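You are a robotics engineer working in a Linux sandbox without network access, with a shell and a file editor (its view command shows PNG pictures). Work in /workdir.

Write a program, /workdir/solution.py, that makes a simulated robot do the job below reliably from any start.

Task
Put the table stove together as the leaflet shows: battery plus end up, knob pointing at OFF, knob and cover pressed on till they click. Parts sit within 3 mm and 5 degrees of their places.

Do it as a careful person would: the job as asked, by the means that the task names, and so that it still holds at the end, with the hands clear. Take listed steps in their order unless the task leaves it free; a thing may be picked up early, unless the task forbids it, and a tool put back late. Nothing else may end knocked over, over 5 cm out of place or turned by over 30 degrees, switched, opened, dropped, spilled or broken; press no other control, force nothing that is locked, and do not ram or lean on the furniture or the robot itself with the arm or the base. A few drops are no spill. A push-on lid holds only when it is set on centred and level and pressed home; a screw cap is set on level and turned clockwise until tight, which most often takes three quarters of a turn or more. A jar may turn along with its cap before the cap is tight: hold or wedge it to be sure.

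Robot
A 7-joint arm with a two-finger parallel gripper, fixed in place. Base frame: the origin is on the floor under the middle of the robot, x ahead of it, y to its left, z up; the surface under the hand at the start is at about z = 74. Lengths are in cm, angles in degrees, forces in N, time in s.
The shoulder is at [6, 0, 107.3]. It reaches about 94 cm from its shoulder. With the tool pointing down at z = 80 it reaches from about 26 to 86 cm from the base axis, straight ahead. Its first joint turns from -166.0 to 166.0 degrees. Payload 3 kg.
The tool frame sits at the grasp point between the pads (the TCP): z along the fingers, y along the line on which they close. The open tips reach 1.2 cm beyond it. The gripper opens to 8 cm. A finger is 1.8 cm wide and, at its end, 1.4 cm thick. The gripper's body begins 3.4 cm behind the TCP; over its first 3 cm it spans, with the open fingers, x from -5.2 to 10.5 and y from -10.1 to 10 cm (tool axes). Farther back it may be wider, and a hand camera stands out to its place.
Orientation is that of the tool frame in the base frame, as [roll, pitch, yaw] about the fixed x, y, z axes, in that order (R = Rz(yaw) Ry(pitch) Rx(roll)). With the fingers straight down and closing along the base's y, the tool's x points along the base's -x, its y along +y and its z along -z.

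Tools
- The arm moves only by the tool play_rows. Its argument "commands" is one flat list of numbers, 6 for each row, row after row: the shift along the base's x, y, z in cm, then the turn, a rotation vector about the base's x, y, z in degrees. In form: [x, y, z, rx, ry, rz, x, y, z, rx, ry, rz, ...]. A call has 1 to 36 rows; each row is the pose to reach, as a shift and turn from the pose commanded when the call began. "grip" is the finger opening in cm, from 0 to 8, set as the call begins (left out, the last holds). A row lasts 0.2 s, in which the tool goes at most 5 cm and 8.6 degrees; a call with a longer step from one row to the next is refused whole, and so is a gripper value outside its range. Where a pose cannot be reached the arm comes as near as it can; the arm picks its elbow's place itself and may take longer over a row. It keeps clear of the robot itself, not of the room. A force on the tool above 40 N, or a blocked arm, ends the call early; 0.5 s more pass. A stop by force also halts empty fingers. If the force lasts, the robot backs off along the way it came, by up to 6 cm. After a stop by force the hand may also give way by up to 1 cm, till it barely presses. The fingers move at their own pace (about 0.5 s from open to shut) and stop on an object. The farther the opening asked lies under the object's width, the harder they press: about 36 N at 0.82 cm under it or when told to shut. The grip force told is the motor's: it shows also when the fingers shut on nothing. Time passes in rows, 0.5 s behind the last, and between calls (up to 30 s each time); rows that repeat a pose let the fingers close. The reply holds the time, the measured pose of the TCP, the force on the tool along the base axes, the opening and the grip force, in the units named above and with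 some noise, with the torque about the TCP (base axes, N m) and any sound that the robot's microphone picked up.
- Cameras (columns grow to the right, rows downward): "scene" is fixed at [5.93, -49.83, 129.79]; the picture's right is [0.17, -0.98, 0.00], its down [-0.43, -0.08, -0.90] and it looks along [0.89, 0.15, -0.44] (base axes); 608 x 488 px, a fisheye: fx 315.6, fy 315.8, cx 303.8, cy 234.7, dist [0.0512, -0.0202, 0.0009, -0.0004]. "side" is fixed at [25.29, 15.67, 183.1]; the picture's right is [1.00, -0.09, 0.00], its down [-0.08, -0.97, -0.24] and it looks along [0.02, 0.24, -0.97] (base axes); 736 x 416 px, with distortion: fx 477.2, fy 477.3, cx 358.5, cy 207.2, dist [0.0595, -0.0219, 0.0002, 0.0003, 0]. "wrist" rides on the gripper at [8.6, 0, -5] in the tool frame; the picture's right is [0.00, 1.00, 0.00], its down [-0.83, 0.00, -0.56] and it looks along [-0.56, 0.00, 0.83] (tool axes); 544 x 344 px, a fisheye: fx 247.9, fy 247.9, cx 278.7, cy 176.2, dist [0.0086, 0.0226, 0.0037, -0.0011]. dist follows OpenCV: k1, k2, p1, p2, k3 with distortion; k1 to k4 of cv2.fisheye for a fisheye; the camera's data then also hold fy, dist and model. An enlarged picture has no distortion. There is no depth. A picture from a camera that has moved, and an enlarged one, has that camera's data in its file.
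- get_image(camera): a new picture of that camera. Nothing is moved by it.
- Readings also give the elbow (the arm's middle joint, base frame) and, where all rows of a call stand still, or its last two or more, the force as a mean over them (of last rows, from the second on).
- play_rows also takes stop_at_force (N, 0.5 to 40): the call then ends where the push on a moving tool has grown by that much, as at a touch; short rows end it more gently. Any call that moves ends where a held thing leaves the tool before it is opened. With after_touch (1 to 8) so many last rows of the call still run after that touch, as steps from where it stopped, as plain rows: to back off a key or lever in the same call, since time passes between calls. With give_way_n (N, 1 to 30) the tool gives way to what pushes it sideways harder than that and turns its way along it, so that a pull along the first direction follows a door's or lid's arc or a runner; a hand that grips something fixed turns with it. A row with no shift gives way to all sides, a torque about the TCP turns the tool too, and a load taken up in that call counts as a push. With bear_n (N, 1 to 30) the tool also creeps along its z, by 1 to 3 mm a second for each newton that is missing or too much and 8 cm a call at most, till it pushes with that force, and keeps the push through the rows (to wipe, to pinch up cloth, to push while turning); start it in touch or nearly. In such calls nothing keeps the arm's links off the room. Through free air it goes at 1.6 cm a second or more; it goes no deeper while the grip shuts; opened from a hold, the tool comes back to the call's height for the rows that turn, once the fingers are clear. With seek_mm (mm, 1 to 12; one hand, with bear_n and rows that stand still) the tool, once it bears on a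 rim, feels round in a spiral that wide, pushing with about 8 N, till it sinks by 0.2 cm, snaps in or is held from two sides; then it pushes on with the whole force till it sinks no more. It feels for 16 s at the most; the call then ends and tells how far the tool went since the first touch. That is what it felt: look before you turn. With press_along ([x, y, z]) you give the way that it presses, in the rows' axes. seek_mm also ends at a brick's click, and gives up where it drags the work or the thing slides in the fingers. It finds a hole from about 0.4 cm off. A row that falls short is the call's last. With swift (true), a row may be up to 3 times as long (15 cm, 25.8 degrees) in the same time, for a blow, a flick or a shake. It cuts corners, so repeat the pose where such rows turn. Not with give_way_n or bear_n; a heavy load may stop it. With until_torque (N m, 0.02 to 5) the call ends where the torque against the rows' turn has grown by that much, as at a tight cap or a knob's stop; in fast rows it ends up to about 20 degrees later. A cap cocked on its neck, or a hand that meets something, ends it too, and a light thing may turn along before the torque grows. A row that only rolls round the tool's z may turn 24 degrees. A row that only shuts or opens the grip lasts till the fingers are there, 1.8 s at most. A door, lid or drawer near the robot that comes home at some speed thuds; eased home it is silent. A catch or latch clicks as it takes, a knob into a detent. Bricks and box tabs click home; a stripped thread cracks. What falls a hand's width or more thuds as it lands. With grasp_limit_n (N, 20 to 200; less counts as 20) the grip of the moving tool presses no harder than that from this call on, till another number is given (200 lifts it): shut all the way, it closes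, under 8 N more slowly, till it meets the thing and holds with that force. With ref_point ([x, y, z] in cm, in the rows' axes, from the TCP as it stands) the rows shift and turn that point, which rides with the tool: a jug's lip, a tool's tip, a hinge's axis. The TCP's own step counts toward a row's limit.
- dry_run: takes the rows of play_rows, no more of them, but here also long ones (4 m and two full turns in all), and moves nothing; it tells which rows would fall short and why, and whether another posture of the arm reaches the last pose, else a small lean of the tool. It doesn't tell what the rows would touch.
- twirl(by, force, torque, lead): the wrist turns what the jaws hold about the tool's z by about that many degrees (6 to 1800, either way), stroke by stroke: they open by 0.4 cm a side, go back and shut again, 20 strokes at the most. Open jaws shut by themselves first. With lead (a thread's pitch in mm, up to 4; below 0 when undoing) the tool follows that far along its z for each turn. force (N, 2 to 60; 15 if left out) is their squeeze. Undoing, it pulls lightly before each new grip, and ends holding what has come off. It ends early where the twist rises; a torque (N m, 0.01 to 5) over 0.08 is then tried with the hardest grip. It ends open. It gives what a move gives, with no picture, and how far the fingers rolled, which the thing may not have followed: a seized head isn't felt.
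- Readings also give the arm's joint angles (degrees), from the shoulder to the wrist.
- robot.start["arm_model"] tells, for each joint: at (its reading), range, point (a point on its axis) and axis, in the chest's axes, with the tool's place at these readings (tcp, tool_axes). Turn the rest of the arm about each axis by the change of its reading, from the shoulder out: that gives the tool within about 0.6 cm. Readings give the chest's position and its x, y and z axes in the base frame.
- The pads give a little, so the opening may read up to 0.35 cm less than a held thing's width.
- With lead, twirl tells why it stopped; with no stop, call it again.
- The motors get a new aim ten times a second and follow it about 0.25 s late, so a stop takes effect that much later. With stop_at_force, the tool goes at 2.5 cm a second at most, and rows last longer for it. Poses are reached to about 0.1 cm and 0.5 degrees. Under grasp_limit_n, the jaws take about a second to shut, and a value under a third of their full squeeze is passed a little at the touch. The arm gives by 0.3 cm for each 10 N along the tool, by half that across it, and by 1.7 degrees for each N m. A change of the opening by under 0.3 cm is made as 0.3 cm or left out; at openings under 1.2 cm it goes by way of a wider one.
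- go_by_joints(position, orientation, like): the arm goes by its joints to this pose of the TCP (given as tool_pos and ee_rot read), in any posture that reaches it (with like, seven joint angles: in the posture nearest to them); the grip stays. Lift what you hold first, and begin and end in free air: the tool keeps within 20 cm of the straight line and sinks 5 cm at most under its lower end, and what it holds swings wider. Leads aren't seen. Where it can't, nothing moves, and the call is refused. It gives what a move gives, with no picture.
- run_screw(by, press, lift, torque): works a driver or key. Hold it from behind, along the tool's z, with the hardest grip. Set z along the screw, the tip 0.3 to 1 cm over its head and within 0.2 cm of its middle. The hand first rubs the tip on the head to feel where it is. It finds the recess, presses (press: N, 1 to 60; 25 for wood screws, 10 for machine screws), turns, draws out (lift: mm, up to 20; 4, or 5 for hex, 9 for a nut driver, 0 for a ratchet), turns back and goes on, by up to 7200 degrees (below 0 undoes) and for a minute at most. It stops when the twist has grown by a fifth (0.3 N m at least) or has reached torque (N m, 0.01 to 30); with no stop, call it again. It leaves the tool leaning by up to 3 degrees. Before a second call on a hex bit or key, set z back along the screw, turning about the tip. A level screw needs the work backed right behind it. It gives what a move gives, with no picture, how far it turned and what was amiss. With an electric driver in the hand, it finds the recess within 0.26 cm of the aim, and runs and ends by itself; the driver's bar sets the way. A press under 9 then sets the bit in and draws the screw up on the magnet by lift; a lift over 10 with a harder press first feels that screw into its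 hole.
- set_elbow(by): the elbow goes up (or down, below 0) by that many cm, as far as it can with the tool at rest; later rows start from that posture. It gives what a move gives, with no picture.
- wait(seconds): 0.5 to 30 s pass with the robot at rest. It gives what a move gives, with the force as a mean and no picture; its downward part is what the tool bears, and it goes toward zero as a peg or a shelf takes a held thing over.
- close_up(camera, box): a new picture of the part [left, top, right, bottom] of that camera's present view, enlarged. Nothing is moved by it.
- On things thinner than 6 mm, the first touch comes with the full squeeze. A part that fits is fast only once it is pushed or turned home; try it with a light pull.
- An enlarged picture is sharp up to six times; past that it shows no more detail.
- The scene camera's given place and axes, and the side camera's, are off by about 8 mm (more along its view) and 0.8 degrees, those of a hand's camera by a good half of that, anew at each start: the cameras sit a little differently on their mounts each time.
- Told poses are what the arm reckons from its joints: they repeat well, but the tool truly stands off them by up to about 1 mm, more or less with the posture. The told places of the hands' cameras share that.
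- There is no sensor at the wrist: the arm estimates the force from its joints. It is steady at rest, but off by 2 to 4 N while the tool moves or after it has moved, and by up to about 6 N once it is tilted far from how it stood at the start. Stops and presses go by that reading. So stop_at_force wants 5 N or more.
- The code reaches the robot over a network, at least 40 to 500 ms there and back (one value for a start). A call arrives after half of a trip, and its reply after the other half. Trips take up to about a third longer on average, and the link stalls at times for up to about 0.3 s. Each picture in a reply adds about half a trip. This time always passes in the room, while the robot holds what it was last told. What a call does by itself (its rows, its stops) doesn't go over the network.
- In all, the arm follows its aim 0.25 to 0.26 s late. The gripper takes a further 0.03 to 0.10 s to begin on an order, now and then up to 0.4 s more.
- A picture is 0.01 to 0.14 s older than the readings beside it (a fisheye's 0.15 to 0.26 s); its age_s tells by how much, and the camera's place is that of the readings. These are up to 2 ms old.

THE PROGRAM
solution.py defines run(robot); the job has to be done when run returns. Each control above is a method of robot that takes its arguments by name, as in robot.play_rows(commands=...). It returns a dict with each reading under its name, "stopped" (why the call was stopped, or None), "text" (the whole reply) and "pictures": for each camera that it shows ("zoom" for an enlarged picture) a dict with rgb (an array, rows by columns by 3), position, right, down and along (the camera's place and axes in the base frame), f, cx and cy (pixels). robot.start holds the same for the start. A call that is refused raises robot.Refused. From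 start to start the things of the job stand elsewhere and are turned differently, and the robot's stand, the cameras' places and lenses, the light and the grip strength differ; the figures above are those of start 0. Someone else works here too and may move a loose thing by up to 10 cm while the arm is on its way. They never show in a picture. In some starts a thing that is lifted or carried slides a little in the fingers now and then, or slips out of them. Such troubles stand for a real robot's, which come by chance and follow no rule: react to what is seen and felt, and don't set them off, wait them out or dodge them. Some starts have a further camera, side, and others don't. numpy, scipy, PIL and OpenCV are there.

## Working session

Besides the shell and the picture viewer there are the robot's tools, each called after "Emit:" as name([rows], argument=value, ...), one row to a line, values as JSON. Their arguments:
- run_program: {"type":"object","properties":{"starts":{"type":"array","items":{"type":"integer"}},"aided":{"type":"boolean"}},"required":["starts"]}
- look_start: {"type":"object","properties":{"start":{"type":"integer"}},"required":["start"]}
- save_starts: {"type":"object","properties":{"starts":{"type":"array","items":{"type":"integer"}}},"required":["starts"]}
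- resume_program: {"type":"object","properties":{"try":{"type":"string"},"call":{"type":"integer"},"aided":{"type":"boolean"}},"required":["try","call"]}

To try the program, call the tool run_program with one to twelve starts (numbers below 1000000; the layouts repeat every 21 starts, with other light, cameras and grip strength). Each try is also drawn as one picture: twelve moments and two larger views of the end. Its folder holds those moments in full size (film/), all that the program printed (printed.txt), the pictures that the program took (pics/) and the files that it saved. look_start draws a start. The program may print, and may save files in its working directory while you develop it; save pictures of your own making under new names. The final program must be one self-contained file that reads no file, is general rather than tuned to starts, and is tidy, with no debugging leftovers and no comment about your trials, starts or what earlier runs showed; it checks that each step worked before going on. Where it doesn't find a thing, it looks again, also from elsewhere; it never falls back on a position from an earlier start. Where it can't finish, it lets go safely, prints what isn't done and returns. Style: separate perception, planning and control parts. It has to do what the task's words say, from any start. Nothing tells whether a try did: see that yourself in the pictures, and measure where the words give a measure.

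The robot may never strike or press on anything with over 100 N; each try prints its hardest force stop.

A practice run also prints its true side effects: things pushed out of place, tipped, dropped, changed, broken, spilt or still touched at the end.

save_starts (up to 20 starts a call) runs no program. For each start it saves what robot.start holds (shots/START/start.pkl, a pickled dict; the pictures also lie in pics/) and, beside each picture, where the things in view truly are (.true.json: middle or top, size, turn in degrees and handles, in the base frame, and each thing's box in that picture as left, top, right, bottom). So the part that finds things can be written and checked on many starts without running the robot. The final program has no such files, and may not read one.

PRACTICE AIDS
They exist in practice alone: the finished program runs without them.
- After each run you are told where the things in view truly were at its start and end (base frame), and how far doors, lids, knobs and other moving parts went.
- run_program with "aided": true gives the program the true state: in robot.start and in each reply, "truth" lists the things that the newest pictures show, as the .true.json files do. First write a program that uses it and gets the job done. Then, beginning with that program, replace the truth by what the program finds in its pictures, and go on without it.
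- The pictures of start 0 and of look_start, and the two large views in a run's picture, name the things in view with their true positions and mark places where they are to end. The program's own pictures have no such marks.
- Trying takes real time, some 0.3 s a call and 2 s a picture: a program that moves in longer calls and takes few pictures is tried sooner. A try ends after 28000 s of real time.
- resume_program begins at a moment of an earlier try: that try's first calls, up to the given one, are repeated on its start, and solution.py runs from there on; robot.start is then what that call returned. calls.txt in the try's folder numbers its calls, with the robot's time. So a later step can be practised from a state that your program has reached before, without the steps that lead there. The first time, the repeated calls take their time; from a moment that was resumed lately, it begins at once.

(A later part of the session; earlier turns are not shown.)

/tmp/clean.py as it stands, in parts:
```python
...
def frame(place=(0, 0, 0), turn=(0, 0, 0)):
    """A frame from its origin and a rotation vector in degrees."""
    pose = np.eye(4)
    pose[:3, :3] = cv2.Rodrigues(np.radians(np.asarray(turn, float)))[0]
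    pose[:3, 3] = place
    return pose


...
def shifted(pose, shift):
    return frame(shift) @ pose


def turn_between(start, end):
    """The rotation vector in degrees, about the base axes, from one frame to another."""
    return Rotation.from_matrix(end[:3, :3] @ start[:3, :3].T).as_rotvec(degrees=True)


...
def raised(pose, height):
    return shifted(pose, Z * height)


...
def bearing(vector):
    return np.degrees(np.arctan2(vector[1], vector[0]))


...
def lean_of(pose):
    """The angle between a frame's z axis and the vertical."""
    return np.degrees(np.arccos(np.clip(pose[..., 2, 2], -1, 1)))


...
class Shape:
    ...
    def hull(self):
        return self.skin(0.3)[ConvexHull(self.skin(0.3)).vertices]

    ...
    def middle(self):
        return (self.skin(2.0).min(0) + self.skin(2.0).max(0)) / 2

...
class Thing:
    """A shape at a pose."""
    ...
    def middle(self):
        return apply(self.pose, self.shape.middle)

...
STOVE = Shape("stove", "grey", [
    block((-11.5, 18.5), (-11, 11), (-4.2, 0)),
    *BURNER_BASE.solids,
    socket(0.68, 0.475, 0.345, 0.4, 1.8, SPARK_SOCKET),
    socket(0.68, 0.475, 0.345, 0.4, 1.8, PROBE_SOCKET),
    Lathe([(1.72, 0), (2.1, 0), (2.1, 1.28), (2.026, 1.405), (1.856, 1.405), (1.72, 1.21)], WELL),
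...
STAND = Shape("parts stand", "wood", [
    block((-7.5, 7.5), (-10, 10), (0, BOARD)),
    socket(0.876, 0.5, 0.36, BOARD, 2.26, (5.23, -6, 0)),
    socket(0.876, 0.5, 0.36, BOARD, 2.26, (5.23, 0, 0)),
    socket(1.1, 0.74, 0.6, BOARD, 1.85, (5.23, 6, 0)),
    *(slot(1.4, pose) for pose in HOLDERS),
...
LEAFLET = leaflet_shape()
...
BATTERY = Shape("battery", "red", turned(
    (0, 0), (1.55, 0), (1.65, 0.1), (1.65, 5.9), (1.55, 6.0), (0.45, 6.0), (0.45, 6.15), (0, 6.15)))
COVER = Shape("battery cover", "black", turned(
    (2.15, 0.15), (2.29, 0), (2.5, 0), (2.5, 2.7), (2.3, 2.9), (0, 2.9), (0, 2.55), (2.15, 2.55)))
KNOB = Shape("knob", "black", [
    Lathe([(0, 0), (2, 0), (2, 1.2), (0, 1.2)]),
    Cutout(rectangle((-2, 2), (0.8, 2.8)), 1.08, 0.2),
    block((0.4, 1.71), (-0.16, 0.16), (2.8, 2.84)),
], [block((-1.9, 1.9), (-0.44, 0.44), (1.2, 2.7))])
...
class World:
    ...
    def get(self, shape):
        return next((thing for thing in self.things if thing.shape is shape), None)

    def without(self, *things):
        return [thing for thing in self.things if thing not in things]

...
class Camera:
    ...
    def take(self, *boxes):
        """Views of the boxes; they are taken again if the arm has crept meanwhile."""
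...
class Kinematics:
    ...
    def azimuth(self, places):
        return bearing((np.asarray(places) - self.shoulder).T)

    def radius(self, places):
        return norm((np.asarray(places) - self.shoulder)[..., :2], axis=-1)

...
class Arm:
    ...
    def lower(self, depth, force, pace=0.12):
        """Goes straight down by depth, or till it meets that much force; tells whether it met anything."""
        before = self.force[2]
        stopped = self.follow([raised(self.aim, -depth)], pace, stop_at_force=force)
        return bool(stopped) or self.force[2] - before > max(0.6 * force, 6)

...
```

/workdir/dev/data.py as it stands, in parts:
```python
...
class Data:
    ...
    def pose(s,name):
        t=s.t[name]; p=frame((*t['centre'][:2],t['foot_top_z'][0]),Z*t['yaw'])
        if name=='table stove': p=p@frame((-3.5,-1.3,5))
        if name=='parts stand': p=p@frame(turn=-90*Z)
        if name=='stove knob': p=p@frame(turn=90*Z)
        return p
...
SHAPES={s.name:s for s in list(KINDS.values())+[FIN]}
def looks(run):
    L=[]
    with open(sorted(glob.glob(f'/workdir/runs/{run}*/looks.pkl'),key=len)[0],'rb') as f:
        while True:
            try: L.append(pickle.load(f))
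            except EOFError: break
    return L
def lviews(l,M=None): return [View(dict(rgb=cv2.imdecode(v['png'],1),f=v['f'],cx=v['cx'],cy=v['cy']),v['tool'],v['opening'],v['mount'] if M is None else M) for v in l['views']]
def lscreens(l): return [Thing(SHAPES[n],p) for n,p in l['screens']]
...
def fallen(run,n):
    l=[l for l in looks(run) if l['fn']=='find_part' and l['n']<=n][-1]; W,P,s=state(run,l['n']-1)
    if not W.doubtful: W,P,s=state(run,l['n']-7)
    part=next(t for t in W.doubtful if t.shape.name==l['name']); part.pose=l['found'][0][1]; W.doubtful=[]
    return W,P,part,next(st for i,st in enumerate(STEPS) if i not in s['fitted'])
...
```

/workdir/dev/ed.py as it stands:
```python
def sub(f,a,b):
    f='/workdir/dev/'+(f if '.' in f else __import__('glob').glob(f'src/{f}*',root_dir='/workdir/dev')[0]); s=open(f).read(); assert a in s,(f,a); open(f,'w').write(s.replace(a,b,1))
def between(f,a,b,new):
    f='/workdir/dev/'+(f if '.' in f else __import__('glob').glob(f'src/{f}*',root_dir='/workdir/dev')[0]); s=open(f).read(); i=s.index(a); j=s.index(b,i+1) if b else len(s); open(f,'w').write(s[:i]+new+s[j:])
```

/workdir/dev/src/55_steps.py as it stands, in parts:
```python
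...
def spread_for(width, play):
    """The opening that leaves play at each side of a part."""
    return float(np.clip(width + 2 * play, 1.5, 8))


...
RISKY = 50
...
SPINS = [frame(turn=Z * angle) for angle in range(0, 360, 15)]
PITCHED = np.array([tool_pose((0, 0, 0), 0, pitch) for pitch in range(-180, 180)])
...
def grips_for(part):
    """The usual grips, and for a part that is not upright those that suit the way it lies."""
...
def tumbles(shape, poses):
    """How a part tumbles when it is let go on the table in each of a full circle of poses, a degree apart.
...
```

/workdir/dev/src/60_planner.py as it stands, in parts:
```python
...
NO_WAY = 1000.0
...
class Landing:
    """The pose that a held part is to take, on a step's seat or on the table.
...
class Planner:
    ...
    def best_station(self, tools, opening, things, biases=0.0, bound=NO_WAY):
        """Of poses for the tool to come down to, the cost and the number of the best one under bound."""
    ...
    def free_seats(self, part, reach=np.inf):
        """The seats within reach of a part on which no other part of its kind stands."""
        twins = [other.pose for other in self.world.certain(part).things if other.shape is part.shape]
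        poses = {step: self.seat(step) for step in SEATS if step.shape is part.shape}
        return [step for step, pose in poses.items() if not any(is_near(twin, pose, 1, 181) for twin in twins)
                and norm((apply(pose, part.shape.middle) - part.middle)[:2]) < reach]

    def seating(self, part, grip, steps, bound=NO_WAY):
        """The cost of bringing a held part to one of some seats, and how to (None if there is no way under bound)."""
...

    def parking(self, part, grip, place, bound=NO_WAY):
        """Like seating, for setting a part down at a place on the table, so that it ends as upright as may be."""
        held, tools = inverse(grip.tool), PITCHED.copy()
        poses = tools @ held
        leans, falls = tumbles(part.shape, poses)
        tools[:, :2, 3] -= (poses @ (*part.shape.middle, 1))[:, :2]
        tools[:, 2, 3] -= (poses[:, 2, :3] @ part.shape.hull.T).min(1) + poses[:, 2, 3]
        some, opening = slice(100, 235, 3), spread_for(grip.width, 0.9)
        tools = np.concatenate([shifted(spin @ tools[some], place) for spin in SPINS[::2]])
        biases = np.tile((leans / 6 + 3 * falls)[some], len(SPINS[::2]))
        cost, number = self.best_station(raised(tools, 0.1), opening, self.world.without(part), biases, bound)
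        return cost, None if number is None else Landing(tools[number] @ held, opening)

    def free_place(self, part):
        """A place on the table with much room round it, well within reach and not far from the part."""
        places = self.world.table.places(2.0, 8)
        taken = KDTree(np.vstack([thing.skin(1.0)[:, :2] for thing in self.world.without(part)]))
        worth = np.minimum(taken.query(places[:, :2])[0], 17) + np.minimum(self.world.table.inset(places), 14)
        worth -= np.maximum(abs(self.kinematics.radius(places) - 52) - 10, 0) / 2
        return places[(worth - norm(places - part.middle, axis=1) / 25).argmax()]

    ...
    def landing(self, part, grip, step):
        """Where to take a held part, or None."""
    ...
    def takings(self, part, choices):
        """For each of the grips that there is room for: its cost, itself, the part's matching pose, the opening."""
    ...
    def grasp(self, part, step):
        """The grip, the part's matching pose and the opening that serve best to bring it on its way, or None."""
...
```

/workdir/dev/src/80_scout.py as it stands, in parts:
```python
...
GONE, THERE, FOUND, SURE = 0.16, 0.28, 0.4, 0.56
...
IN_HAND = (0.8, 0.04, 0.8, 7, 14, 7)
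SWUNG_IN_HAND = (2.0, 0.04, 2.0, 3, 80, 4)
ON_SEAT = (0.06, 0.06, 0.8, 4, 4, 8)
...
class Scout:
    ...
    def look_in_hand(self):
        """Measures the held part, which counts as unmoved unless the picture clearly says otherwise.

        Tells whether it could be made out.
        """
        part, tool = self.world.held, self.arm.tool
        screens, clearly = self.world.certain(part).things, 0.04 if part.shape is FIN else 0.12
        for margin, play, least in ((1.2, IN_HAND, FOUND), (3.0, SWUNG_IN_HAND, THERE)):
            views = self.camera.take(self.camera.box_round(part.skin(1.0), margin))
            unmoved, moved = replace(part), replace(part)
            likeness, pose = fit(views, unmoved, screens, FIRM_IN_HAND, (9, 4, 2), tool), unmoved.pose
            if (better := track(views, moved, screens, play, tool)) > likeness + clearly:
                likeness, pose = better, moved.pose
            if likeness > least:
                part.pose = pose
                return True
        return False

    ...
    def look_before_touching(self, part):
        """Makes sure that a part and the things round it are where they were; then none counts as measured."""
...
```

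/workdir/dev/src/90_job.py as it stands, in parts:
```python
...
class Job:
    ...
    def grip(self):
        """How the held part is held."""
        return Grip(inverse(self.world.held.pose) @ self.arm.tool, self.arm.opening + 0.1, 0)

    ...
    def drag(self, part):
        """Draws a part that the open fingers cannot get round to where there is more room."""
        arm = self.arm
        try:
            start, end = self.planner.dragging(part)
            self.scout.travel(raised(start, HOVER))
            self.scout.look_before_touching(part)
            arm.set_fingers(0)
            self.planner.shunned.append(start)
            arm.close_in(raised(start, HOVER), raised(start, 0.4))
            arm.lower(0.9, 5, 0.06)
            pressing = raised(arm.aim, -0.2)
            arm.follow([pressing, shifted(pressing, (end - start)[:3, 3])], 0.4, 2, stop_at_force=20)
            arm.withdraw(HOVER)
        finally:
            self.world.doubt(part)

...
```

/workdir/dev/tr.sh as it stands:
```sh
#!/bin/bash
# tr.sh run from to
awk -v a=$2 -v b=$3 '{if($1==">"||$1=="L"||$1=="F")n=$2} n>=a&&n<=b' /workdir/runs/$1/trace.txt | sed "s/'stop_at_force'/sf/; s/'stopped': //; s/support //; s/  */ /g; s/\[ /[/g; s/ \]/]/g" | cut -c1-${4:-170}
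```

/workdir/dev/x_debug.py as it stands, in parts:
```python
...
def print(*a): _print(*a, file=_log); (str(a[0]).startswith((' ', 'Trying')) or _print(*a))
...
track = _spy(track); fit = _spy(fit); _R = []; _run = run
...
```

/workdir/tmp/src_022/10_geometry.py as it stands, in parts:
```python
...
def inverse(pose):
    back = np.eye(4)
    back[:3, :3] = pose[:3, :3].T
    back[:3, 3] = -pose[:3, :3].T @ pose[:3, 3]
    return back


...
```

```bash
cd /workdir/dev; ./tr.sh 048_start85 418 545 140 | grep -v "on_seats fin -\?0.[0-2]" | awk '$1!=">" || /grip|sf|row/'; echo; ./tr.sh 048_start81 545 600 170 | head -40
```

```text
 L 419 look_at fin 0.92 [-0.03 0.08 0.04] [-0.1 -0.1 0.1] err [-0.01 0.05 -0.04] yaw 44.0 tilt 0 0.2
 L 419 look_at fin 0.94 [-0.05 -0. -0.01] [0. -0.6 0.] err [-0.03 0.07 -0.03] yaw 44.0 tilt 0 0.7
 L 419 look_at fin 0.94 [-0.05 -0. -0.01] [0. -0.5 0.] err [-0.03 0.07 -0.03] yaw 44.0 tilt 0 0.7
 > 420 t=776 n=20 {sf: 8} [78.71 30.72 81.74] F [-0.3 -0.7 -0.9] w 8.01 0.0 
 L 422 look_at fin 0.93 [0. -0.01 -0.01] [-0. -0. -0.1] err [-0. 0.05 -0.02] yaw 44.0 tilt 0 0.2
 L 422 look_at fin 0.94 [-0.08 -0.02 -0.01] [0.2 -0.9 0.5] err [-0.03 0.08 -0.02] yaw 44.0 tilt 0 1.1
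 L 422 look_at fin 0.94 [-0.07 -0.02 -0.01] [0.2 -0.8 0.4] err [-0.02 0.08 -0.02] yaw 44.0 tilt 0 1.0
 > 423 t=779 n=4 {'grip': 0} [78.71 30.72 81.74] F [-0.2 -0.7 -0.9] w 6.55 33.7 
 > 424 t=781 n=7 [78.72 30.73 83.73] F [-0.7 -0.4 0.6] w 0.0 24.9 {'row 6: the held thing left the tool; the commanded pose is now the measu
Trying again: the fin slipped out of the fingers.
 > 427 t=787 n=4 {'grip': 8} [78.73 30.76 87.74] F [0. -2.1 -2.9] w 8.01 0.1 
 L 436 fit_base parts stand 0.57 [1.23 0.18 -0.12] [0.6 0. 3.2] err [-0.13 0.07 -0.09] yaw -49.0 tilt 0 0.0
 L 436 on_seats fin 0.96 [-0.06 -0. -0.02] [0.1 -0.8 -0.1] err [-0.03 0.11 -0.09] yaw 41.0 tilt 10 9.9
 G fin cost 0.0 w 6.6 open 8.0 roll -108 pitch -0 (1.0s)
 > 439 t=815 n=4 {'grip': 8.0} [75.75 28.22 89.29] F [-0.1 0.3 0.9] w 8.01 0.1 
 L 447 look_at fin 0.93 [0.07 -0.02 -0.04] [-0.1 -0.1 0.1] err [0.03 0.08 -0.04] yaw 41.0 tilt 10 9.8
 L 447 look_at fin 0.93 [-0.04 0. -0.02] [-0. -0.5 -0.] err [0.03 0.08 -0.02] yaw 41.0 tilt 10 9.7
 L 447 look_at fin 0.93 [-0.04 0. -0.02] [-0. -0.4 -0.] err [0.03 0.08 -0.03] yaw 41.0 tilt 10 9.7
 > 448 t=825 n=20 {sf: 8} [76.84 29.08 81.45] F [0.9 -2.2 -0.7] w 8.01 0.1 
 L 450 look_at fin 0.92 [0. 0. -0.01] [-0. -0.1 -0.1] err [0.04 0.07 -0.03] yaw 41.0 tilt 10 9.7
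 L 450 look_at fin 0.93 [-0.08 -0.02 -0.01] [0.3 -0.9 0.6] err [0.02 0.1 -0.03] yaw 41.0 tilt 10 10.0
 L 450 look_at fin 0.93 [-0.07 -0.02 -0.01] [0.2 -0.8 0.4] err [0.02 0.09 -0.03] yaw 41.0 tilt 10 10.0
 > 451 t=828 n=4 {'grip': 0} [76.84 29.07 81.46] F [0.9 -2.1 -0.7] w 6.55 34.2 
 L 454 look_in_hand fin 0.87 [-0.01 -0.01 -0.01] [0. -0. 0.1] err [-0.03 0.08 -0.01] yaw 41.0 tilt 10 9.8
 L 454 look_in_hand fin 0.88 [-0.01 -0.01 -0.] [0.1 0. 0.3] err [-0.04 0.09 -0.02] yaw 41.0 tilt 10 9.8
 > 455 t=837 n=22 {sf: 10} [66.85 35.09 84.38] F [-0.3 -1.2 -0.9] w 0.0 24.6 {'row 10: the held thing left the tool; the commanded pose is n
Trying again: the fin slipped out of the fingers.
 > 458 t=843 n=4 {'grip': 8} [66.38 35.15 88.35] F [0.2 -0.8 -1.3] w 7.98 0.1 
 L 464 fit_base stove 0.73 [-0.04 0.07 -0.02] [0. -0. -0.] err [-0.05 0.11 -0.04] yaw -46.0 tilt 0 0.1
 L 464 fit_base parts stand 0.76 [-0.11 0. 0.02] [-0. -0. 0.1] err [-0.04 0.12 -0.13] yaw -49.0 tilt 0 0.0
 F 464 fin 17s 0.82 [64.6 38.6 75.2] 90; 0.79 [64.6 38.7 75.2] 90; 0.74 [64.6 38.7 75.2] 90; 0.74 [64.6 38.7 75.2] 90; {'name': 'support fin
 L 471 fit_base parts stand 0.62 [0.02 -0.04 0.01] [0. 0. -0.] err [-0.05 0.08 -0.14] yaw -49.0 tilt 0 0.0
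 F 471 fin 7s 0.89 [64.6 38.6 75.2] 90; 0.84 [64.6 38.6 75.2] 90; 0.84 [64.6 38.6 75.2] 90; 0.84 [64.6 38.6 75.2] 90; {'name': 'support fin'
 G fin cost 3.5 w 2.4 open 4.2 roll -71 pitch -5 (17.4s)
 > 473 t=915 n=4 {'grip': 4.2} [67.02 37.36 84.52] F [1.2 -1.7 -0.7] w 4.19 0.0 
 L 477 look_at fin 0.95 [0. -0.04 0.01] [-0.1 -0.2 -0.] err [-0.07 0.01 0.05] yaw 12.0 tilt 90 89.8
 L 477 look_at fin 0.95 [-0.01 -0. 0.03] [-0. -0.2 -0.] err [-0.08 0.02 0.04] yaw 12.0 tilt 90 89.6
 L 477 look_at fin 0.95 [-0.01 -0. 0.03] [-0. -0.1 -0.] err [-0.08 0.02 0.04] yaw 12.0 tilt 90 89.6
 > 478 t=923 n=20 {sf: 8} [67.06 37.4 76.67] F [0.8 -2. 0.] w 4.19 0.0 
 L 480 look_at fin 0.92 [0.01 -0.02 0.01] [0. -0.1 -0.1] err [-0.06 0. 0.05] yaw 12.0 tilt 90 89.7
 L 480 look_at fin 0.93 [-0. 0. 0.] [0. -0. 0.] err [-0.06 0.01 0.05] yaw 12.0 tilt 90 89.7
 L 480 look_at fin 0.93 [-0. 0. 0.] [0. -0. 0.] err [-0.06 0.01 0.05] yaw 12.0 tilt 90 89.7
 > 481 t=927 n=12 {sf: 5} [67.04 37.39 76.28] F [1. -2.2 2.1] w 4.21 0.2 {'row 12: FORCE; LINE'}
 > 483 t=930 n=4 {'grip': 0} [67.05 37.46 76.35] F [0.4 -1.7 -0.5] w 2.31 33.9 
 L 486 look_in_hand fin 0.67 [-0. -0. 0.] [0.1 -0.1 -0.1] err [-0.02 0.03 0.] yaw 13.0 tilt 90 89.7
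 L 486 look_in_hand fin 0.75 [-0.05 -0. -0.] [0.2 0. -0.] err [-0.03 0.08 -0.02] yaw 13.0 tilt 90 89.8
 > 487 t=958 n=22 {sf: 10} [29.91 70.1 83.56] F [0.9 -1.9 -1.2] w 2.31 34.3 
 > 488 t=961 n=5 {sf: 10} [26.17 73.41 83.58] F [-0.3 -2.3 -2.3] w 2.31 33.6 
 > 491 t=967 n=22 {sf: 5} [26.16 73.38 79.23] F [1.2 -1.6 -0.8] w 2.31 34.1 
 > 492 t=972 n=19 {sf: 5} [26.23 73.46 75.58] F [0.2 -2.8 1.9] w 2.31 34.1 
 > 494 t=974 n=4 {'grip': 4.21} [26.25 73.43 75.51] F [0.4 -2. -1.9] w 4.21 0.0 
 > 497 t=980 n=4 {'grip': 8} [26.22 73.42 83.47] F [0.5 -1.5 -1.] w 8.01 0.0 
 F 503 fin 15s 0.98 [24.1 75.1 74.2] 90; 0.91 [24.1 75.1 74.3] 90; 0.91 [24.1 75.1 74.3] 90; 0.91 [24.1 75.1 74.3] 90; {'name': 'support fin
 F 518 fin 5s 0.95 [24.1 75.1 74.2] 90; 0.95 [24.1 75.1 74.2] 90; 0.88 [24.1 75.1 74.3] 90; 0.88 [24.1 75.1 74.3] 90; {'name': 'support fin'
 G fin cost 2.5 w 2.4 open 4.2 roll -15 pitch 0 (5.0s)
 > 520 t=1045 n=4 {'grip': 4.2} [26.18 75.8 83.38] F [-1.1 -2.3 -0.8] w 4.21 0.0 
 L 524 look_at fin 0.95 [0.09 -0. 0.02] [-0.1 -0.1 -0.1] err [-0.13 -0.12 0.03] yaw 0.0 tilt 90 89.9
 L 524 look_at fin 0.95 [-0.01 -0. 0.03] [-0. -0.2 -0.] err [-0.13 -0.11 0.02] yaw 0.0 tilt 90 89.7
 L 524 look_at fin 0.95 [-0. -0. 0.02] [-0. -0.2 -0.] err [-0.13 -0.11 0.02] yaw 0.0 tilt 90 89.7
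 > 525 t=1053 n=20 {sf: 8} [26.2 75.68 75.52] F [0.1 -1.6 -1.5] w 4.21 0.0 
 L 527 look_at fin 0.93 [-0.03 -0.01 0.01] [-0.1 -0. 0.] err [-0.12 -0.09 0.03] yaw 0.0 tilt 90 89.9
 L 527 look_at fin 0.93 [-0. -0. 0.] [-0. 0. -0.] err [-0.12 -0.09 0.03] yaw 0.0 tilt 90 89.9
 L 527 look_at fin 0.93 [-0. -0. 0.] [-0. 0. -0.] err [-0.12 -0.09 0.03] yaw 0.0 tilt 90 89.9
 > 528 t=1058 n=12 {sf: 5} [26.17 75.7 75.18] F [0. -1.3 -1.4] w 4.21 0.0 {'row 12: FORCE; LINE'}
 > 530 t=1060 n=4 {'grip': 0} [26.18 75.72 75.18] F [-0.4 -1. -1.7] w 2.31 34.2 
 L 533 look_in_hand fin 0.83 [-0. 0. 0.] [-0.1 -0. 0.1] err [-0.1 -0.02 -0.04] yaw 0.0 tilt 90 89.8
 L 533 look_in_hand fin 0.84 [-0. 0. 0.01] [-0.1 -0.1 0.1] err [-0.1 -0.01 -0.04] yaw 0.0 tilt 90 89.8
 > 534 t=1068 n=8 {sf: 10} [26.21 75.64 83.51] F [-1.2 -1.9 -1.5] w 2.31 34.5 
 > 537 t=1074 n=22 {sf: 5} [26.17 75.67 79.17] F [-0.2 -1.3 -0.9] w 2.31 33.5 
 > 538 t=1079 n=19 {sf: 5} [26.18 75.72 75.43] F [0.2 -1.7 -0.3] w 2.31 33.9 
 > 540 t=1082 n=4 {'grip': 4.21} [26.2 75.7 75.43] F [0.1 -2.7 0.5] w 4.21 0.2 
 > 543 t=1088 n=4 {'grip': 8} [26.17 75.68 83.37] F [-0.7 -1.9 -1.1] w 8.01 0.1 

 L 548 look_at knob 0.77 [0.03 0.03 -0.05] [-0.1 0.1 -0.6] err [0.09 -0.05 0.05] yaw 122.0 tilt 0 0.1
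 L 548 look_at knob 0.77 [0.01 0. -0.] [-0.1 0.1 -0.1] err [0.09 -0.06 0.05] yaw 122.0 tilt 0 0.1
 L 548 look_at knob 0.77 [0.01 0. -0.] [-0.1 0.1 -0.1] err [0.09 -0.06 0.05] yaw 122.0 tilt 0 0.1
 > 549 t=1064 n=20 {sf: 8} [24.99 57. 80.79] F [2.1 -1.1 -0.8] w 5.8 0.0 
 L 551 look_at knob 0.73 [0.01 -0.01 0.03] [-0.1 0.2 0.1] err [0.1 -0.06 0.02] yaw 122.0 tilt 0 0.1
 L 551 look_at knob 0.73 [0.01 0. 0.] [-0. 0.3 -0.2] err [0.1 -0.06 0.02] yaw 122.0 tilt 0 0.4
 L 551 look_at knob 0.73 [0.01 0. 0.] [-0. 0.3 -0.2] err [0.1 -0.06 0.02] yaw 122.0 tilt 0 0.4
 > 552 t=1068 n=4 {'grip': 0} [25.02 57. 80.79] F [2.3 -1. -0.9] w 4.0 39.8 
 > 553 t=1070 n=7 [24.97 56.73 81.8] F [2.4 -3.6 -19.1] w 4.0 39.9 
Trying again: the arm did not get through (it fell short).
 > 554 t=1072 n=7 [25.03 56.98 86.57] F [1.7 0. -0.6] w 4.0 40.1 {'heard': 'pop'}
 L 556 look_in_hand knob 0.39 [-0.01 0.01 -0.] [0.1 -0.1 -0.] err [0.12 -0.08 -0.] yaw 124.0 tilt 4 0.1
 L 556 look_in_hand knob 0.83 [-0.11 0.04 -0.] [-0.5 -4. -1.3] err [0.11 -0.07 -0.02] yaw 124.0 tilt 4 3.8
 > 557 t=1076 n=6 {sf: 10} [25.03 57.35 84.44] F [2.1 0.1 0.] w 4.0 39.4 
Trying again: the arm did not get through (it fell short).
 > 558 t=1078 n=7 [24.9 57.31 88.42] F [2.3 -1.9 -1.6] w 4.0 39.2 
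 L 560 look_in_hand knob 0.85 [-0. -0. -0.] [0.1 -0. -0.1] err [0.07 -0.06 0.03] yaw 135.0 tilt 1 0.8
 L 560 look_in_hand knob 0.85 [-0.01 -0. -0.] [0.2 0. -0.1] err [0.07 -0.06 0.03] yaw 135.0 tilt 1 0.8
 > 561 t=1082 n=6 {sf: 10} [25.03 57.03 89.43] F [3.2 -1. -1.9] w 4.0 39.2 
 L 564 fit_base stove 0.87 [0. 0.02 -0.02] [0.2 -0. -0.7] err [0.08 -0.07 -0.05] yaw 135.0 tilt 0 0.2
 L 566 look_in_hand knob 0.85 [-0. -0. -0.] [0.2 -0. -0.1] err [0.1 -0.03 0.03] yaw 134.0 tilt 1 0.4
 L 566 look_in_hand knob 0.85 [-0. -0.01 -0.] [0.2 0. -0.1] err [0.1 -0.03 0.03] yaw 134.0 tilt 1 0.4
 > 567 t=1090 n=19 {sf: 8} [24.77 56.92 82.35] F [1.6 -0.7 -1.1] w 4.0 39.0 
 L 570 fit_base stove 0.92 [0.02 0.02 0.02] [-0. 0. -0.] err [0.06 -0.1 -0.06] yaw 135.0 tilt 0 0.2
 L 572 look_in_hand knob 0.76 [-0. -0.01 -0.01] [0.2 -0. -0.1] err [0.14 -0.03 -0.02] yaw 135.0 tilt 1 0.5
 L 572 look_in_hand knob 0.76 [-0. -0.01 -0.] [0.3 0. -0.2] err [0.14 -0.03 -0.02] yaw 135.0 tilt 1 0.6
 > 573 t=1096 n=5 {sf: 8} [24.78 56.93 82.35] F [0.9 0.3 -0.9] w 4.0 39.2 
 > 574 t=1100 n=18 {sf: 7} [24.84 56.92 80.92] F [1.8 -0.7 0.8] w 4.0 39.1 {'row 15: FORCE; LINE'}
 > 575 t=1105 n=22 {sf: 26} [24.8 56.92 80.79] F [2.1 0.6 0.6] w 3.96 38.0 {'row 22: FORCE; LINE', 'heard': 'snap'}
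 > 576 t=1106 n=2 [24.8 56.92 80.79] F [2.2 0.4 0.] w 3.96 39.1 
 > 577 t=1107 n=4 {'grip': 5.0} [24.84 56.87 80.75] F [2. -0.3 -0.3] w 4.97 0.0 
 > 578 t=1110 n=11 [24.7 56.85 88.78] F [2. 0.6 -1.2] w 4.97 0.1 
 > 579 t=1112 n=5 [24.72 56.86 89.06] F [3.1 0.2 -0.8] w 4.97 0.0 
 > 580 t=1114 n=4 {'grip': 8} [24.72 56.86 89.06] F [3.2 0.2 -0.9] w 7.96 0.0 
 > 581 t=1117 n=10 [24.58 57.1 90.48] F [1.6 -1.6 -0.7] w 7.96 0.0 
 > 584 t=1123 n=18 [24.94 56.72 90.53] F [1.2 0.8 0.] w 7.96 0.0 
 L 586 fit_base stove 0.47 [0. 0.02 -0.] [-0. -0. 0.] err [0.05 -0.09 -0.06] yaw 135.0 tilt 0 0.2
 L 586 on_seats knob 0.81 [-0.01 -0.01 -0.] [0. -0.2 0.2] err [0.07 -0.02 -0.06] yaw 135.0 tilt 0 0.6
 > 587 t=1130 n=20 [29.5 39.95 100.89] F [1.4 -0.7 -0.7] w 7.96 0.0 
 > 590 t=1136 n=16 [35.3 34.74 98.83] F [1.5 -0.5 0.] w 7.96 0.1 
```

```bash
cd /workdir/dev; ./tr.sh 048_start81 505 542 150 | awk '$1!=">" || /grip|sf|row/' | grep -v "look_at"; cat > t_85.py <<'E'
from data import *
import sys
np.set_printoptions(precision=2,suppress=True,linewidth=200)
W,P,part,step=fallen('048_start85',518)
print([(t.shape.name,t.middle.round(0)) for t in W.things if t.shape in (STOVE,STAND,LEAFLET,BATTERY,KNOB,COVER)], P.free_place(part), P.kinematics.radius(P.free_place(part)))
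G=grips_for(part); opts=P.takings(part,G); ok={id(o[1]) for o in opts}
print(len(G),len(opts))
for g in G:
    if g.width<2 or not g.shallow: continue
    c,l=P.seating(part,g,[step]); c2,l2=P.seating(part,g,P.free_seats(part))
    if l or l2: print(g.width,g.tool[:3,3].round(1),'tilt',round(180-lean_of(g.tool)),'x',g.tool[:3,0].round(1),id(g) in ok,round(c,1),round(c2,1),l2 and l2.step.base.name)
print(sorted({(o[1].width,round(o[1].tool[2,3]),round(180-lean_of(o[1].tool)),bool(o[1].tool[2,0]>0)) for o in opts},key=lambda a:a[2])[:30])
E
python t_85.py
```

```text
 L 507 look_in_hand knob 0.78 [0.02 -0. 0.01] [-0.1 -0. -0.] err [0.01 0.01 0.05] yaw -151.0 tilt 0 0.2
 L 507 look_in_hand knob 0.77 [0.03 -0. 0.01] [-0. 0.1 0.2] err [0.01 0.01 0.06] yaw -151.0 tilt 0 0.2
 > 508 t=979 n=22 {sf: 10} [49.9 46.35 82.85] F [1.5 -0.9 -1.5] w 3.89 40.5 
 > 509 t=992 n=22 {sf: 10} [28. 56.68 89.42] F [2.7 -1.3 0.5] w 3.82 37.3 
 > 510 t=996 n=6 {sf: 10} [24.94 57.03 84.26] F [1.6 -0.5 0.5] w 3.82 36.9 
 L 513 fit_base stove 0.84 [0. 0.05 -0.01] [-0. -0. 0.] err [0.06 -0.04 -0.02] yaw 134.0 tilt 0 0.1
 L 515 look_in_hand knob 0.48 [0.01 0. 0.02] [0.1 0.1 0.] err [0.08 -0.06 -0.01] yaw 122.0 tilt 0 0.1
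 L 515 look_in_hand knob 0.48 [-0. -0. 0.03] [0.2 -0. -0.2] err [0.07 -0.06 -0.02] yaw 122.0 tilt 0 0.2
 > 516 t=1002 n=8 {sf: 8} [24.95 57.05 82.43] F [1.8 -1. 0.8] w 3.82 37.2 
 L 519 fit_base stove 0.87 [0.03 -0.02 0.01] [0. -0. -0.1] err [0.08 -0.02 -0.02] yaw 134.0 tilt 0 0.2
 L 521 look_in_hand knob 0.47 [-0. -0. 0.] [0.1 -0. 0.] err [0.1 -0.04 0.06] yaw 122.0 tilt 0 0.2
 L 521 look_in_hand knob 0.46 [-0.01 -0. 0.01] [0.6 -0.1 -1.4] err [0.1 -0.04 0.05] yaw 122.0 tilt 0 0.2
 > 522 t=1007 n=5 {sf: 8} [24.96 57.05 82.43] F [1.9 -0.9 0.7] w 3.82 37.1 
 > 523 t=1011 n=18 {sf: 7} [24.97 57.11 81.04] F [2.7 -0.5 2.1] w 3.82 36.9 {'row 16: FORCE; LINE'}
 > 524 t=1016 n=22 {sf: 26} [24.96 57.05 80.9] F [2.5 0.5 2.2] w 3.82 37.3 {'row 22: FORCE; LINE', 'heard': 'snap'}
 > 526 t=1019 n=4 {'grip': 4.890000000000001} [24.96 57.05 80.9] F [2.6 0.4 1.5] w 4.9 0.1 
 L 533 fit_base stove 0.87 [-0.04 0. -0.01] [0. -0. -0.] err [0.04 -0.03 -0.02] yaw 134.0 tilt 0 0.2
 L 533 look_on_seat knob 0.86 [0.04 -0.02 -0.01] [-4.5 -0.2 10.8] err [0.1 -0.02 0.05] yaw 122.0 tilt 0 0.4
 > 535 t=1029 n=4 {'grip': 8} [24.97 56.99 89.22] F [1.7 -0.1 0.5] w 7.99 0.1 
 L 542 fit_base stove 0.44 [0. 0.03 0.06] [-0. -0. 0.2] err [0.01 -0.03 -0.07] yaw 134.0 tilt 0 0.2
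 L 542 on_seats knob 0.77 [-0.01 -0.01 -0.01] [0.3 -0.2 0.] err [0.11 -0.04 -0.01] yaw 122.0 tilt 0 0.4
 G knob cost 0.4 w 4.0 open 5.8 roll -20 pitch -10 (5.2s)
[('stove', array([48., 54., 78.])), ('parts stand', array([71., 34., 75.])), ('leaflet', array([67., 77., 87.])), ('battery', array([ 8., 66., 77.])), ('battery cover', array([65., 13., 75.])), ('knob', array([54., 23., 75.]))] [24.08 75.03 74.  ] 77.1969118252878
1264 78
2.4 [0.  1.3 5. ] tilt 30 x [ 0.   0.9 -0.5] False 5.5 0.2 parts stand
2.4 [0.  1.4 4.8] tilt 35 x [ 0.   0.8 -0.6] False 1000.0 0.3 parts stand
2.4 [0.  1.4 4.7] tilt 40 x [ 0.   0.8 -0.6] False 1000.0 0.9 parts stand
2.4 [0.  1.5 4.6] tilt 45 x [ 0.   0.7 -0.7] False 1000.0 4.1 parts stand
2.4 [0.  1.4 4.1] tilt 65 x [-0.  -0.4  0.9] False 1000.0 1.6 parts stand
2.4 [0.  1.5 4.2] tilt 60 x [-0.  -0.5  0.9] False 1000.0 0.7 parts stand
2.4 [0.  1.5 4.4] tilt 55 x [-0.  -0.6  0.8] False 1000.0 0.3 parts stand
2.4 [0.  1.5 4.5] tilt 50 x [-0.  -0.6  0.8] False 1000.0 0.2 parts stand
2.4 [0.  1.5 4.6] tilt 45 x [-0.  -0.7  0.7] False 1000.0 0.2 parts stand
6.6 [2.1 1.3 7.2] tilt 30 x [ 0.   0.9 -0.5] False 0.8 0.2 parts stand
6.6 [2.1 1.4 7.1] tilt 35 x [ 0.   0.8 -0.6] False 2.3 0.2 parts stand
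6.6 [2.1 1.4 7. ] tilt 40 x [ 0.   0.8 -0.6] False 1000.0 0.2 parts stand
6.6 [2.1 1.5 6.9] tilt 45 x [ 0.   0.7 -0.7] False 1000.0 0.2 parts stand
6.6 [2.1 1.5 6.7] tilt 50 x [ 0.   0.6 -0.8] False 1000.0 0.8 parts stand
6.6 [2.1 1.5 6.6] tilt 55 x [ 0.   0.6 -0.8] False 1000.0 4.0 parts stand
6.6 [2.1 1.4 6.3] tilt 70 x [-0.  -0.3  0.9] False 1000.0 2.0 parts stand
6.6 [2.1 1.4 6.4] tilt 65 x [-0.  -0.4  0.9] False 1000.0 0.3 parts stand
6.6 [2.1 1.5 6.5] tilt 60 x [-0.  -0.5  0.9] False 1000.0 0.2 parts stand
6.6 [2.1 1.5 6.6] tilt 55 x [-0.  -0.6  0.8] False 4.7 0.2 parts stand
6.6 [2.1 1.5 6.7] tilt 50 x [-0.  -0.6  0.8] False 3.0 0.2 parts stand
6.6 [2.1 1.5 6.9] tilt 45 x [-0.  -0.7  0.7] False 1.4 0.2 parts stand
2.4 [0.  1.3 3.1] tilt 30 x [ 0.   0.9 -0.5] False 1000.0 0.5 parts stand
2.4 [0.  1.4 2.9] tilt 35 x [ 0.   0.8 -0.6] False 1000.0 1.8 parts stand
2.4 [0.  1.4 2.8] tilt 40 x [ 0.   0.8 -0.6] False 1000.0 7.4 parts stand
2.4 [0.  1.5 2.5] tilt 55 x [-0.  -0.6  0.8] False 1000.0 3.4 parts stand
2.4 [0.  1.5 2.6] tilt 50 x [-0.  -0.6  0.8] False 1000.0 1.1 parts stand
2.4 [0.  1.5 2.7] tilt 45 x [-0.  -0.7  0.7] False 1000.0 0.3 parts stand
[(2.4, 0, 75, True), (2.4, 0, 75, False), (2.4, 2, 80, False), (2.4, 0, 80, True), (2.4, 0, 80, False), (2.4, 2, 80, True), (2.4, 0, 85, True), (2.4, 0, 85, False), (2.4, 2, 85, True), (2.4, 4, 85, True), (2.4, 2, 85, False), (2.4, 4, 85, False), (2.4, 2, 90, True), (7.4, 4, 90, True), (2.4, 4, 90, True), (2.4, 2, 90, False), (2.4, 1, 90, True), (7.4, 4, 90, False), (2.4, 1, 90, False), (2.4, 4, 90, False), (2.4, 3, 95, True), (6.6, 7, 95, False), (2.4, 3, 95, False), (2.4, 1, 95, True), (2.4, 1, 95, False), (6.6, 7, 95, True), (2.4, 1, 100, False), (6.6, 7, 100, True), (2.4, 3, 100, True), (6.6, 7, 100, False)]
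```

```bash
cd /workdir/dev; ./tr.sh 048_start81 495 507 150 | awk '$1!=">" || /grip|sf|row/ || 1' | tail -12; cat > t_k.py <<'E'
from data import *
import sys
np.set_printoptions(precision=2,suppress=True,linewidth=200)
for run in sys.argv[1:]:
    for l in looks(run):
        if l.get('who')=='look_in_hand' and l['fn']=='track' and l['name']=='knob':
            V,S=lviews(l),lscreens(l); t=Thing(SHAPES[l['name']],l['before'])
            r=track(V,t,S,(.8,.04,.8,7,14,25),V[0].tool); tr=l['truth']
            print(run,l['n'],l['name'],f"{l['r']:.2f} -> {r:.2f}",(t.pose-l['before'])[:3,3]@V[0].tool[:3,:3],turn_between(l['before'],t.pose)@V[0].tool[:3,:3],tr and (tr['yaw'],round(bearing(t.pose[:3,0])-90,1)))
E
python t_k.py 048_start81 048_start84 048_start86
```

```text
 L 499 look_at knob 0.89 [0.01 -0.03 -0.03] [-0.2 0.1 0.2] err [-0.02 -0.02 0.05] yaw -151.0 tilt 0 0.1
 L 499 look_at knob 0.89 [0. 0. -0.] [-0. 0. -0.] err [-0.02 -0.02 0.06] yaw -151.0 tilt 0 0.1
 L 499 look_at knob 0.89 [0. 0. -0.] [-0. 0. -0.] err [-0.02 -0.02 0.06] yaw -151.0 tilt 0 0.1
 > 500 t=956 n=22 {sf: 8} [37.11 22.46 78.72] F [2. -0.8 0.9] w 5.9 0.0 
 > 501 t=959 n=9 {sf: 8} [37.06 22.51 75.69] F [2.4 -0.1 0.1] w 5.9 0.1 
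 L 503 look_at knob 0.84 [0.01 0.02 0.] [0. 0. -0.3] err [0.01 -0. 0.06] yaw -151.0 tilt 0 0.2
 L 503 look_at knob 0.84 [0. -0. 0.] [-0. 0. 0.1] err [0.01 -0. 0.06] yaw -151.0 tilt 0 0.2
 L 503 look_at knob 0.84 [0. -0. 0.] [-0. 0. 0.1] err [0.01 -0. 0.05] yaw -151.0 tilt 0 0.1
 > 504 t=962 n=4 {'grip': 0} [37.09 22.49 75.7] F [1.8 -0.2 -0.4] w 3.89 39.8 
 > 505 t=965 n=7 [37.11 22.48 77.5] F [1.7 -0.6 0.3] w 3.89 39.4 
 L 507 look_in_hand knob 0.78 [0.02 -0. 0.01] [-0.1 -0. -0.] err [0.01 0.01 0.05] yaw -151.0 tilt 0 0.2
 L 507 look_in_hand knob 0.77 [0.03 -0. 0.01] [-0. 0.1 0.2] err [0.01 0.01 0.06] yaw -151.0 tilt 0 0.2
048_start81 507 knob 0.77 -> 0.77 [ 0.02 -0.    0.01] [-0.05  0.05  0.19] (-151.0, np.float64(-150.5))
048_start81 515 knob 0.48 -> 0.71 [-0.01 -0.    0.03] [-3.85 -0.06 11.25] (122.0, np.float64(-237.7))
048_start81 521 knob 0.46 -> 0.69 [-0.01 -0.    0.01] [-3.88 -0.1  11.29] (122.0, np.float64(-237.8))
048_start81 556 knob 0.83 -> 0.83 [-0.11  0.04 -0.  ] [-0.46 -3.97 -1.37] (124.0, np.float64(-236.1))
048_start81 560 knob 0.85 -> 0.85 [-0.01 -0.   -0.  ] [ 0.18  0.02 -0.11] (135.0, np.float64(-225.2))
048_start81 566 knob 0.85 -> 0.85 [-0.   -0.01 -0.  ] [ 0.21  0.03 -0.12] (134.0, np.float64(-225.5))
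048_start81 572 knob 0.76 -> 0.76 [-0.   -0.01 -0.  ] [ 0.27  0.03 -0.17] (135.0, np.float64(-224.9))
048_start84 492 knob 0.80 -> 0.78 [ 0.01  0.01 -0.01] [ 0.22  0.21 -0.52] (-111.0, np.float64(-110.3))
048_start84 499 knob 0.77 -> 0.77 [ 0. -0. -0.] [0.05 0.02 0.07] (-52.0, np.float64(-52.4))
048_start84 505 knob 0.74 -> 0.74 [ 0. -0. -0.] [0.06 0.02 0.03] (-52.0, np.float64(-51.9))
048_start86 631 knob 0.79 -> 0.79 [ 0.01 -0.02 -0.  ] [0.18 0.09 0.11] (-2.0, np.float64(-1.0))
048_start86 638 knob 0.82 -> 0.82 [ 0.01 -0.    0.  ] [-0.    0.24 -0.35] (-45.0, np.float64(-44.2))
048_start86 644 knob 0.81 -> 0.81 [ 0.01 -0.   -0.  ] [-0.13  0.08 -0.49] (-45.0, np.float64(-44.4))
```

```bash
cd /workdir/dev; python - <<'E'
from ed import *
sub('80','''SWUNG_IN_HAND = ''','''ROLLED_IN_HAND = (0.8, 0.04, 0.8, 7, 14, 25)
SWUNG_IN_HAND = ''')
sub('80','''        for margin, play, least in ((1.2, IN_HAND, FOUND), (3.0, SWUNG_IN_HAND, THERE)):''','''        usual = ROLLED_IN_HAND if part.shape is KNOB else IN_HAND
        for margin, play, least in ((1.2, usual, FOUND), (3.0, SWUNG_IN_HAND, THERE)):''')
between('60','    def parking(','    def free_place','''    def prospects(self, part, poses):
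        """What speaks against each of some resting poses, turned about the vertical, for a grip from the part's top."""
        choices = [grip for grip in grips_for(replace(part, pose=poses[0])) if grip.cost < RISKY]
        choices = sorted(choices, key=lambda grip: grip.cost + 40 * max(grip.tool[2, 2] + 0.65, 0))[:12]
        tools, opening = np.array([grip.tool for grip in choices]), max(grip.opening(0.4) for grip in choices)
        return [self.best_station(pose @ tools, opening, self.world.without(part), bound=12)[0] for pose in poses]

    def parking(self, part, grip, place, bound=NO_WAY):
        """Like seating, for setting a part down at a place on the table, upright or at least easy to take."""
        held, tools = inverse(grip.tool), PITCHED.copy()
        poses = tools @ held
        leans, falls = tumbles(part.shape, poses)
        tools[:, :2, 3] -= (poses @ (*part.shape.middle, 1))[:, :2]
        tools[:, 2, 3] -= (poses[:, 2, :3] @ part.shape.hull.T).min(1) + poses[:, 2, 3]
        some, opening = slice(100, 235, 3), spread_for(grip.width, 0.9)
        tools = np.array([shifted(spin @ tools[some], place) for spin in SPINS[::2]])
        biases, others = (leans / 6 + 3 * falls)[some], self.world.without(part)
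        number = self.best_station(raised(np.concatenate(tools), 0.1), opening, others, np.tile(biases, 12), bound)[1]
        if number is None:
            return bound, None
        tools, bias = tools[:, number % len(biases)], biases[number % len(biases)]
        biases = np.add(bias, self.prospects(part, tools @ held))
        cost, number = self.best_station(raised(tools, 0.1), opening, others, biases, bound)
        return cost, None if number is None else Landing(tools[number] @ held, opening)

''')
sub('90','''        self.scout.look_before_touching(part)
        arm.lower((arm.aim''','''        self.scout.look_before_touching(part)
        self.planner.shunned.append(goal)
        arm.lower((arm.aim''')
E
cat > t_park.py <<'E'
from data import *
import sys
np.set_printoptions(precision=2,suppress=True,linewidth=200)
for a in sys.argv[1:]:
    run,n=a.split(':')
    W,P,part,step=fallen(run,int(n))
    for k in range(4):
        t=time.time(); g=P.grasp(part,step)
        if not g: print(a,'none'); break
        part.pose=g[1]; t1=time.time(); l=P.landing(part,g[0],step)
        print(a,k,part.shape.name,part.middle,round(lean_of(part.pose)),'w',g[0].width,'tilt',round(180-lean_of(g[0].tool)),'->',l.step and (l.step.base.name,l.step is step),round(lean_of(l.pose)),f'{t1-t:.0f}s {time.time()-t1:.0f}s',flush=True)
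        if l.step is step: break
        part.pose=l.pose
E
python t_park.py 048_start85:471 048_start85:518
```

```text
048_start85:471 0 support fin [64.59 38.61 75.24] 90 w 2.4 tilt 85 -> None 90 25s 0s
048_start85:471 1 support fin [24.08 75.03 74.25] 90 w 2.4 tilt 90 -> None 89 19s 0s
048_start85:471 2 support fin [24.08 75.03 74.31] 89 w 2.4 tilt 89 -> None 91 16s 0s
048_start85:471 3 support fin [24.08 75.03 74.31] 91 w 2.4 tilt 91 -> None 90 16s 0s
048_start85:518 0 support fin [24.07 75.08 74.24] 90 w 2.4 tilt 90 -> None 89 16s 0s
048_start85:518 1 support fin [24.08 75.03 74.31] 89 w 2.4 tilt 89 -> None 91 16s 0s
048_start85:518 2 support fin [24.08 75.03 74.31] 91 w 2.4 tilt 91 -> None 90 16s 0s
048_start85:518 3 support fin [24.08 75.03 74.25] 90 w 2.4 tilt 90 -> None 89 17s 0s
```

```bash
cd /workdir/dev; cat > t_85.py <<'E'
from data import *
import sys
np.set_printoptions(precision=1,suppress=True,linewidth=200)
W,P,part,step=fallen('048_start85',518)
G=[g for g in grips_for(part) if g.cost<RISKY]
C=sorted(G, key=lambda grip: grip.cost + 40 * max(grip.tool[2, 2] + 0.65, 0))[:12]
print([(g.width,round(180-lean_of(g.tool)),g.shallow) for g in C])
U=[g for g in G if g.shallow and g.width>2 and g.tool[2,2]<-.55]
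print(len(U))
place=part.middle
for spin in SPINS[::2]:
    pose=frame(place)@spin@frame(-place)@part.pose; t=time.time()
    c,n=P.best_station(pose@np.array([g.tool for g in U]),7.4,W.without(part),np.array([g.cost for g in U]))
    print(round(bearing(pose[:3,2])),round(c,1),n is not None and (U[n].width,round(180-lean_of(U[n].tool))),round(time.time()-t,2))
print(P.kinematics.azimuth(place))
E
python t_85.py
```

```text
[(6.6, 0, False), (6.6, 0, False), (6.6, 10, False), (6.6, 10, False), (6.6, 10, False), (6.6, 10, False), (6.6, 20, False), (6.6, 20, False), (6.6, 20, False), (6.6, 20, False), (6.6, 30, False), (6.6, 30, False)]
36
90 1000.0 False 0.02
120 1000.0 False 0.01
150 1000.0 False 0.01
-180 3.9 (2.4, 55) 0.03
-150 4.0 (2.4, 55) 0.01
-120 4.0 (2.4, 55) 0.02
-90 1000.0 False 0.01
-60 5.6 (6.6, 55) 0.03
-30 6.0 (2.4, 55) 0.01
0 4.7 (2.4, 55) 0.02
30 1000.0 False 0.01
60 1000.0 False 0.01
76.4636197889771
```

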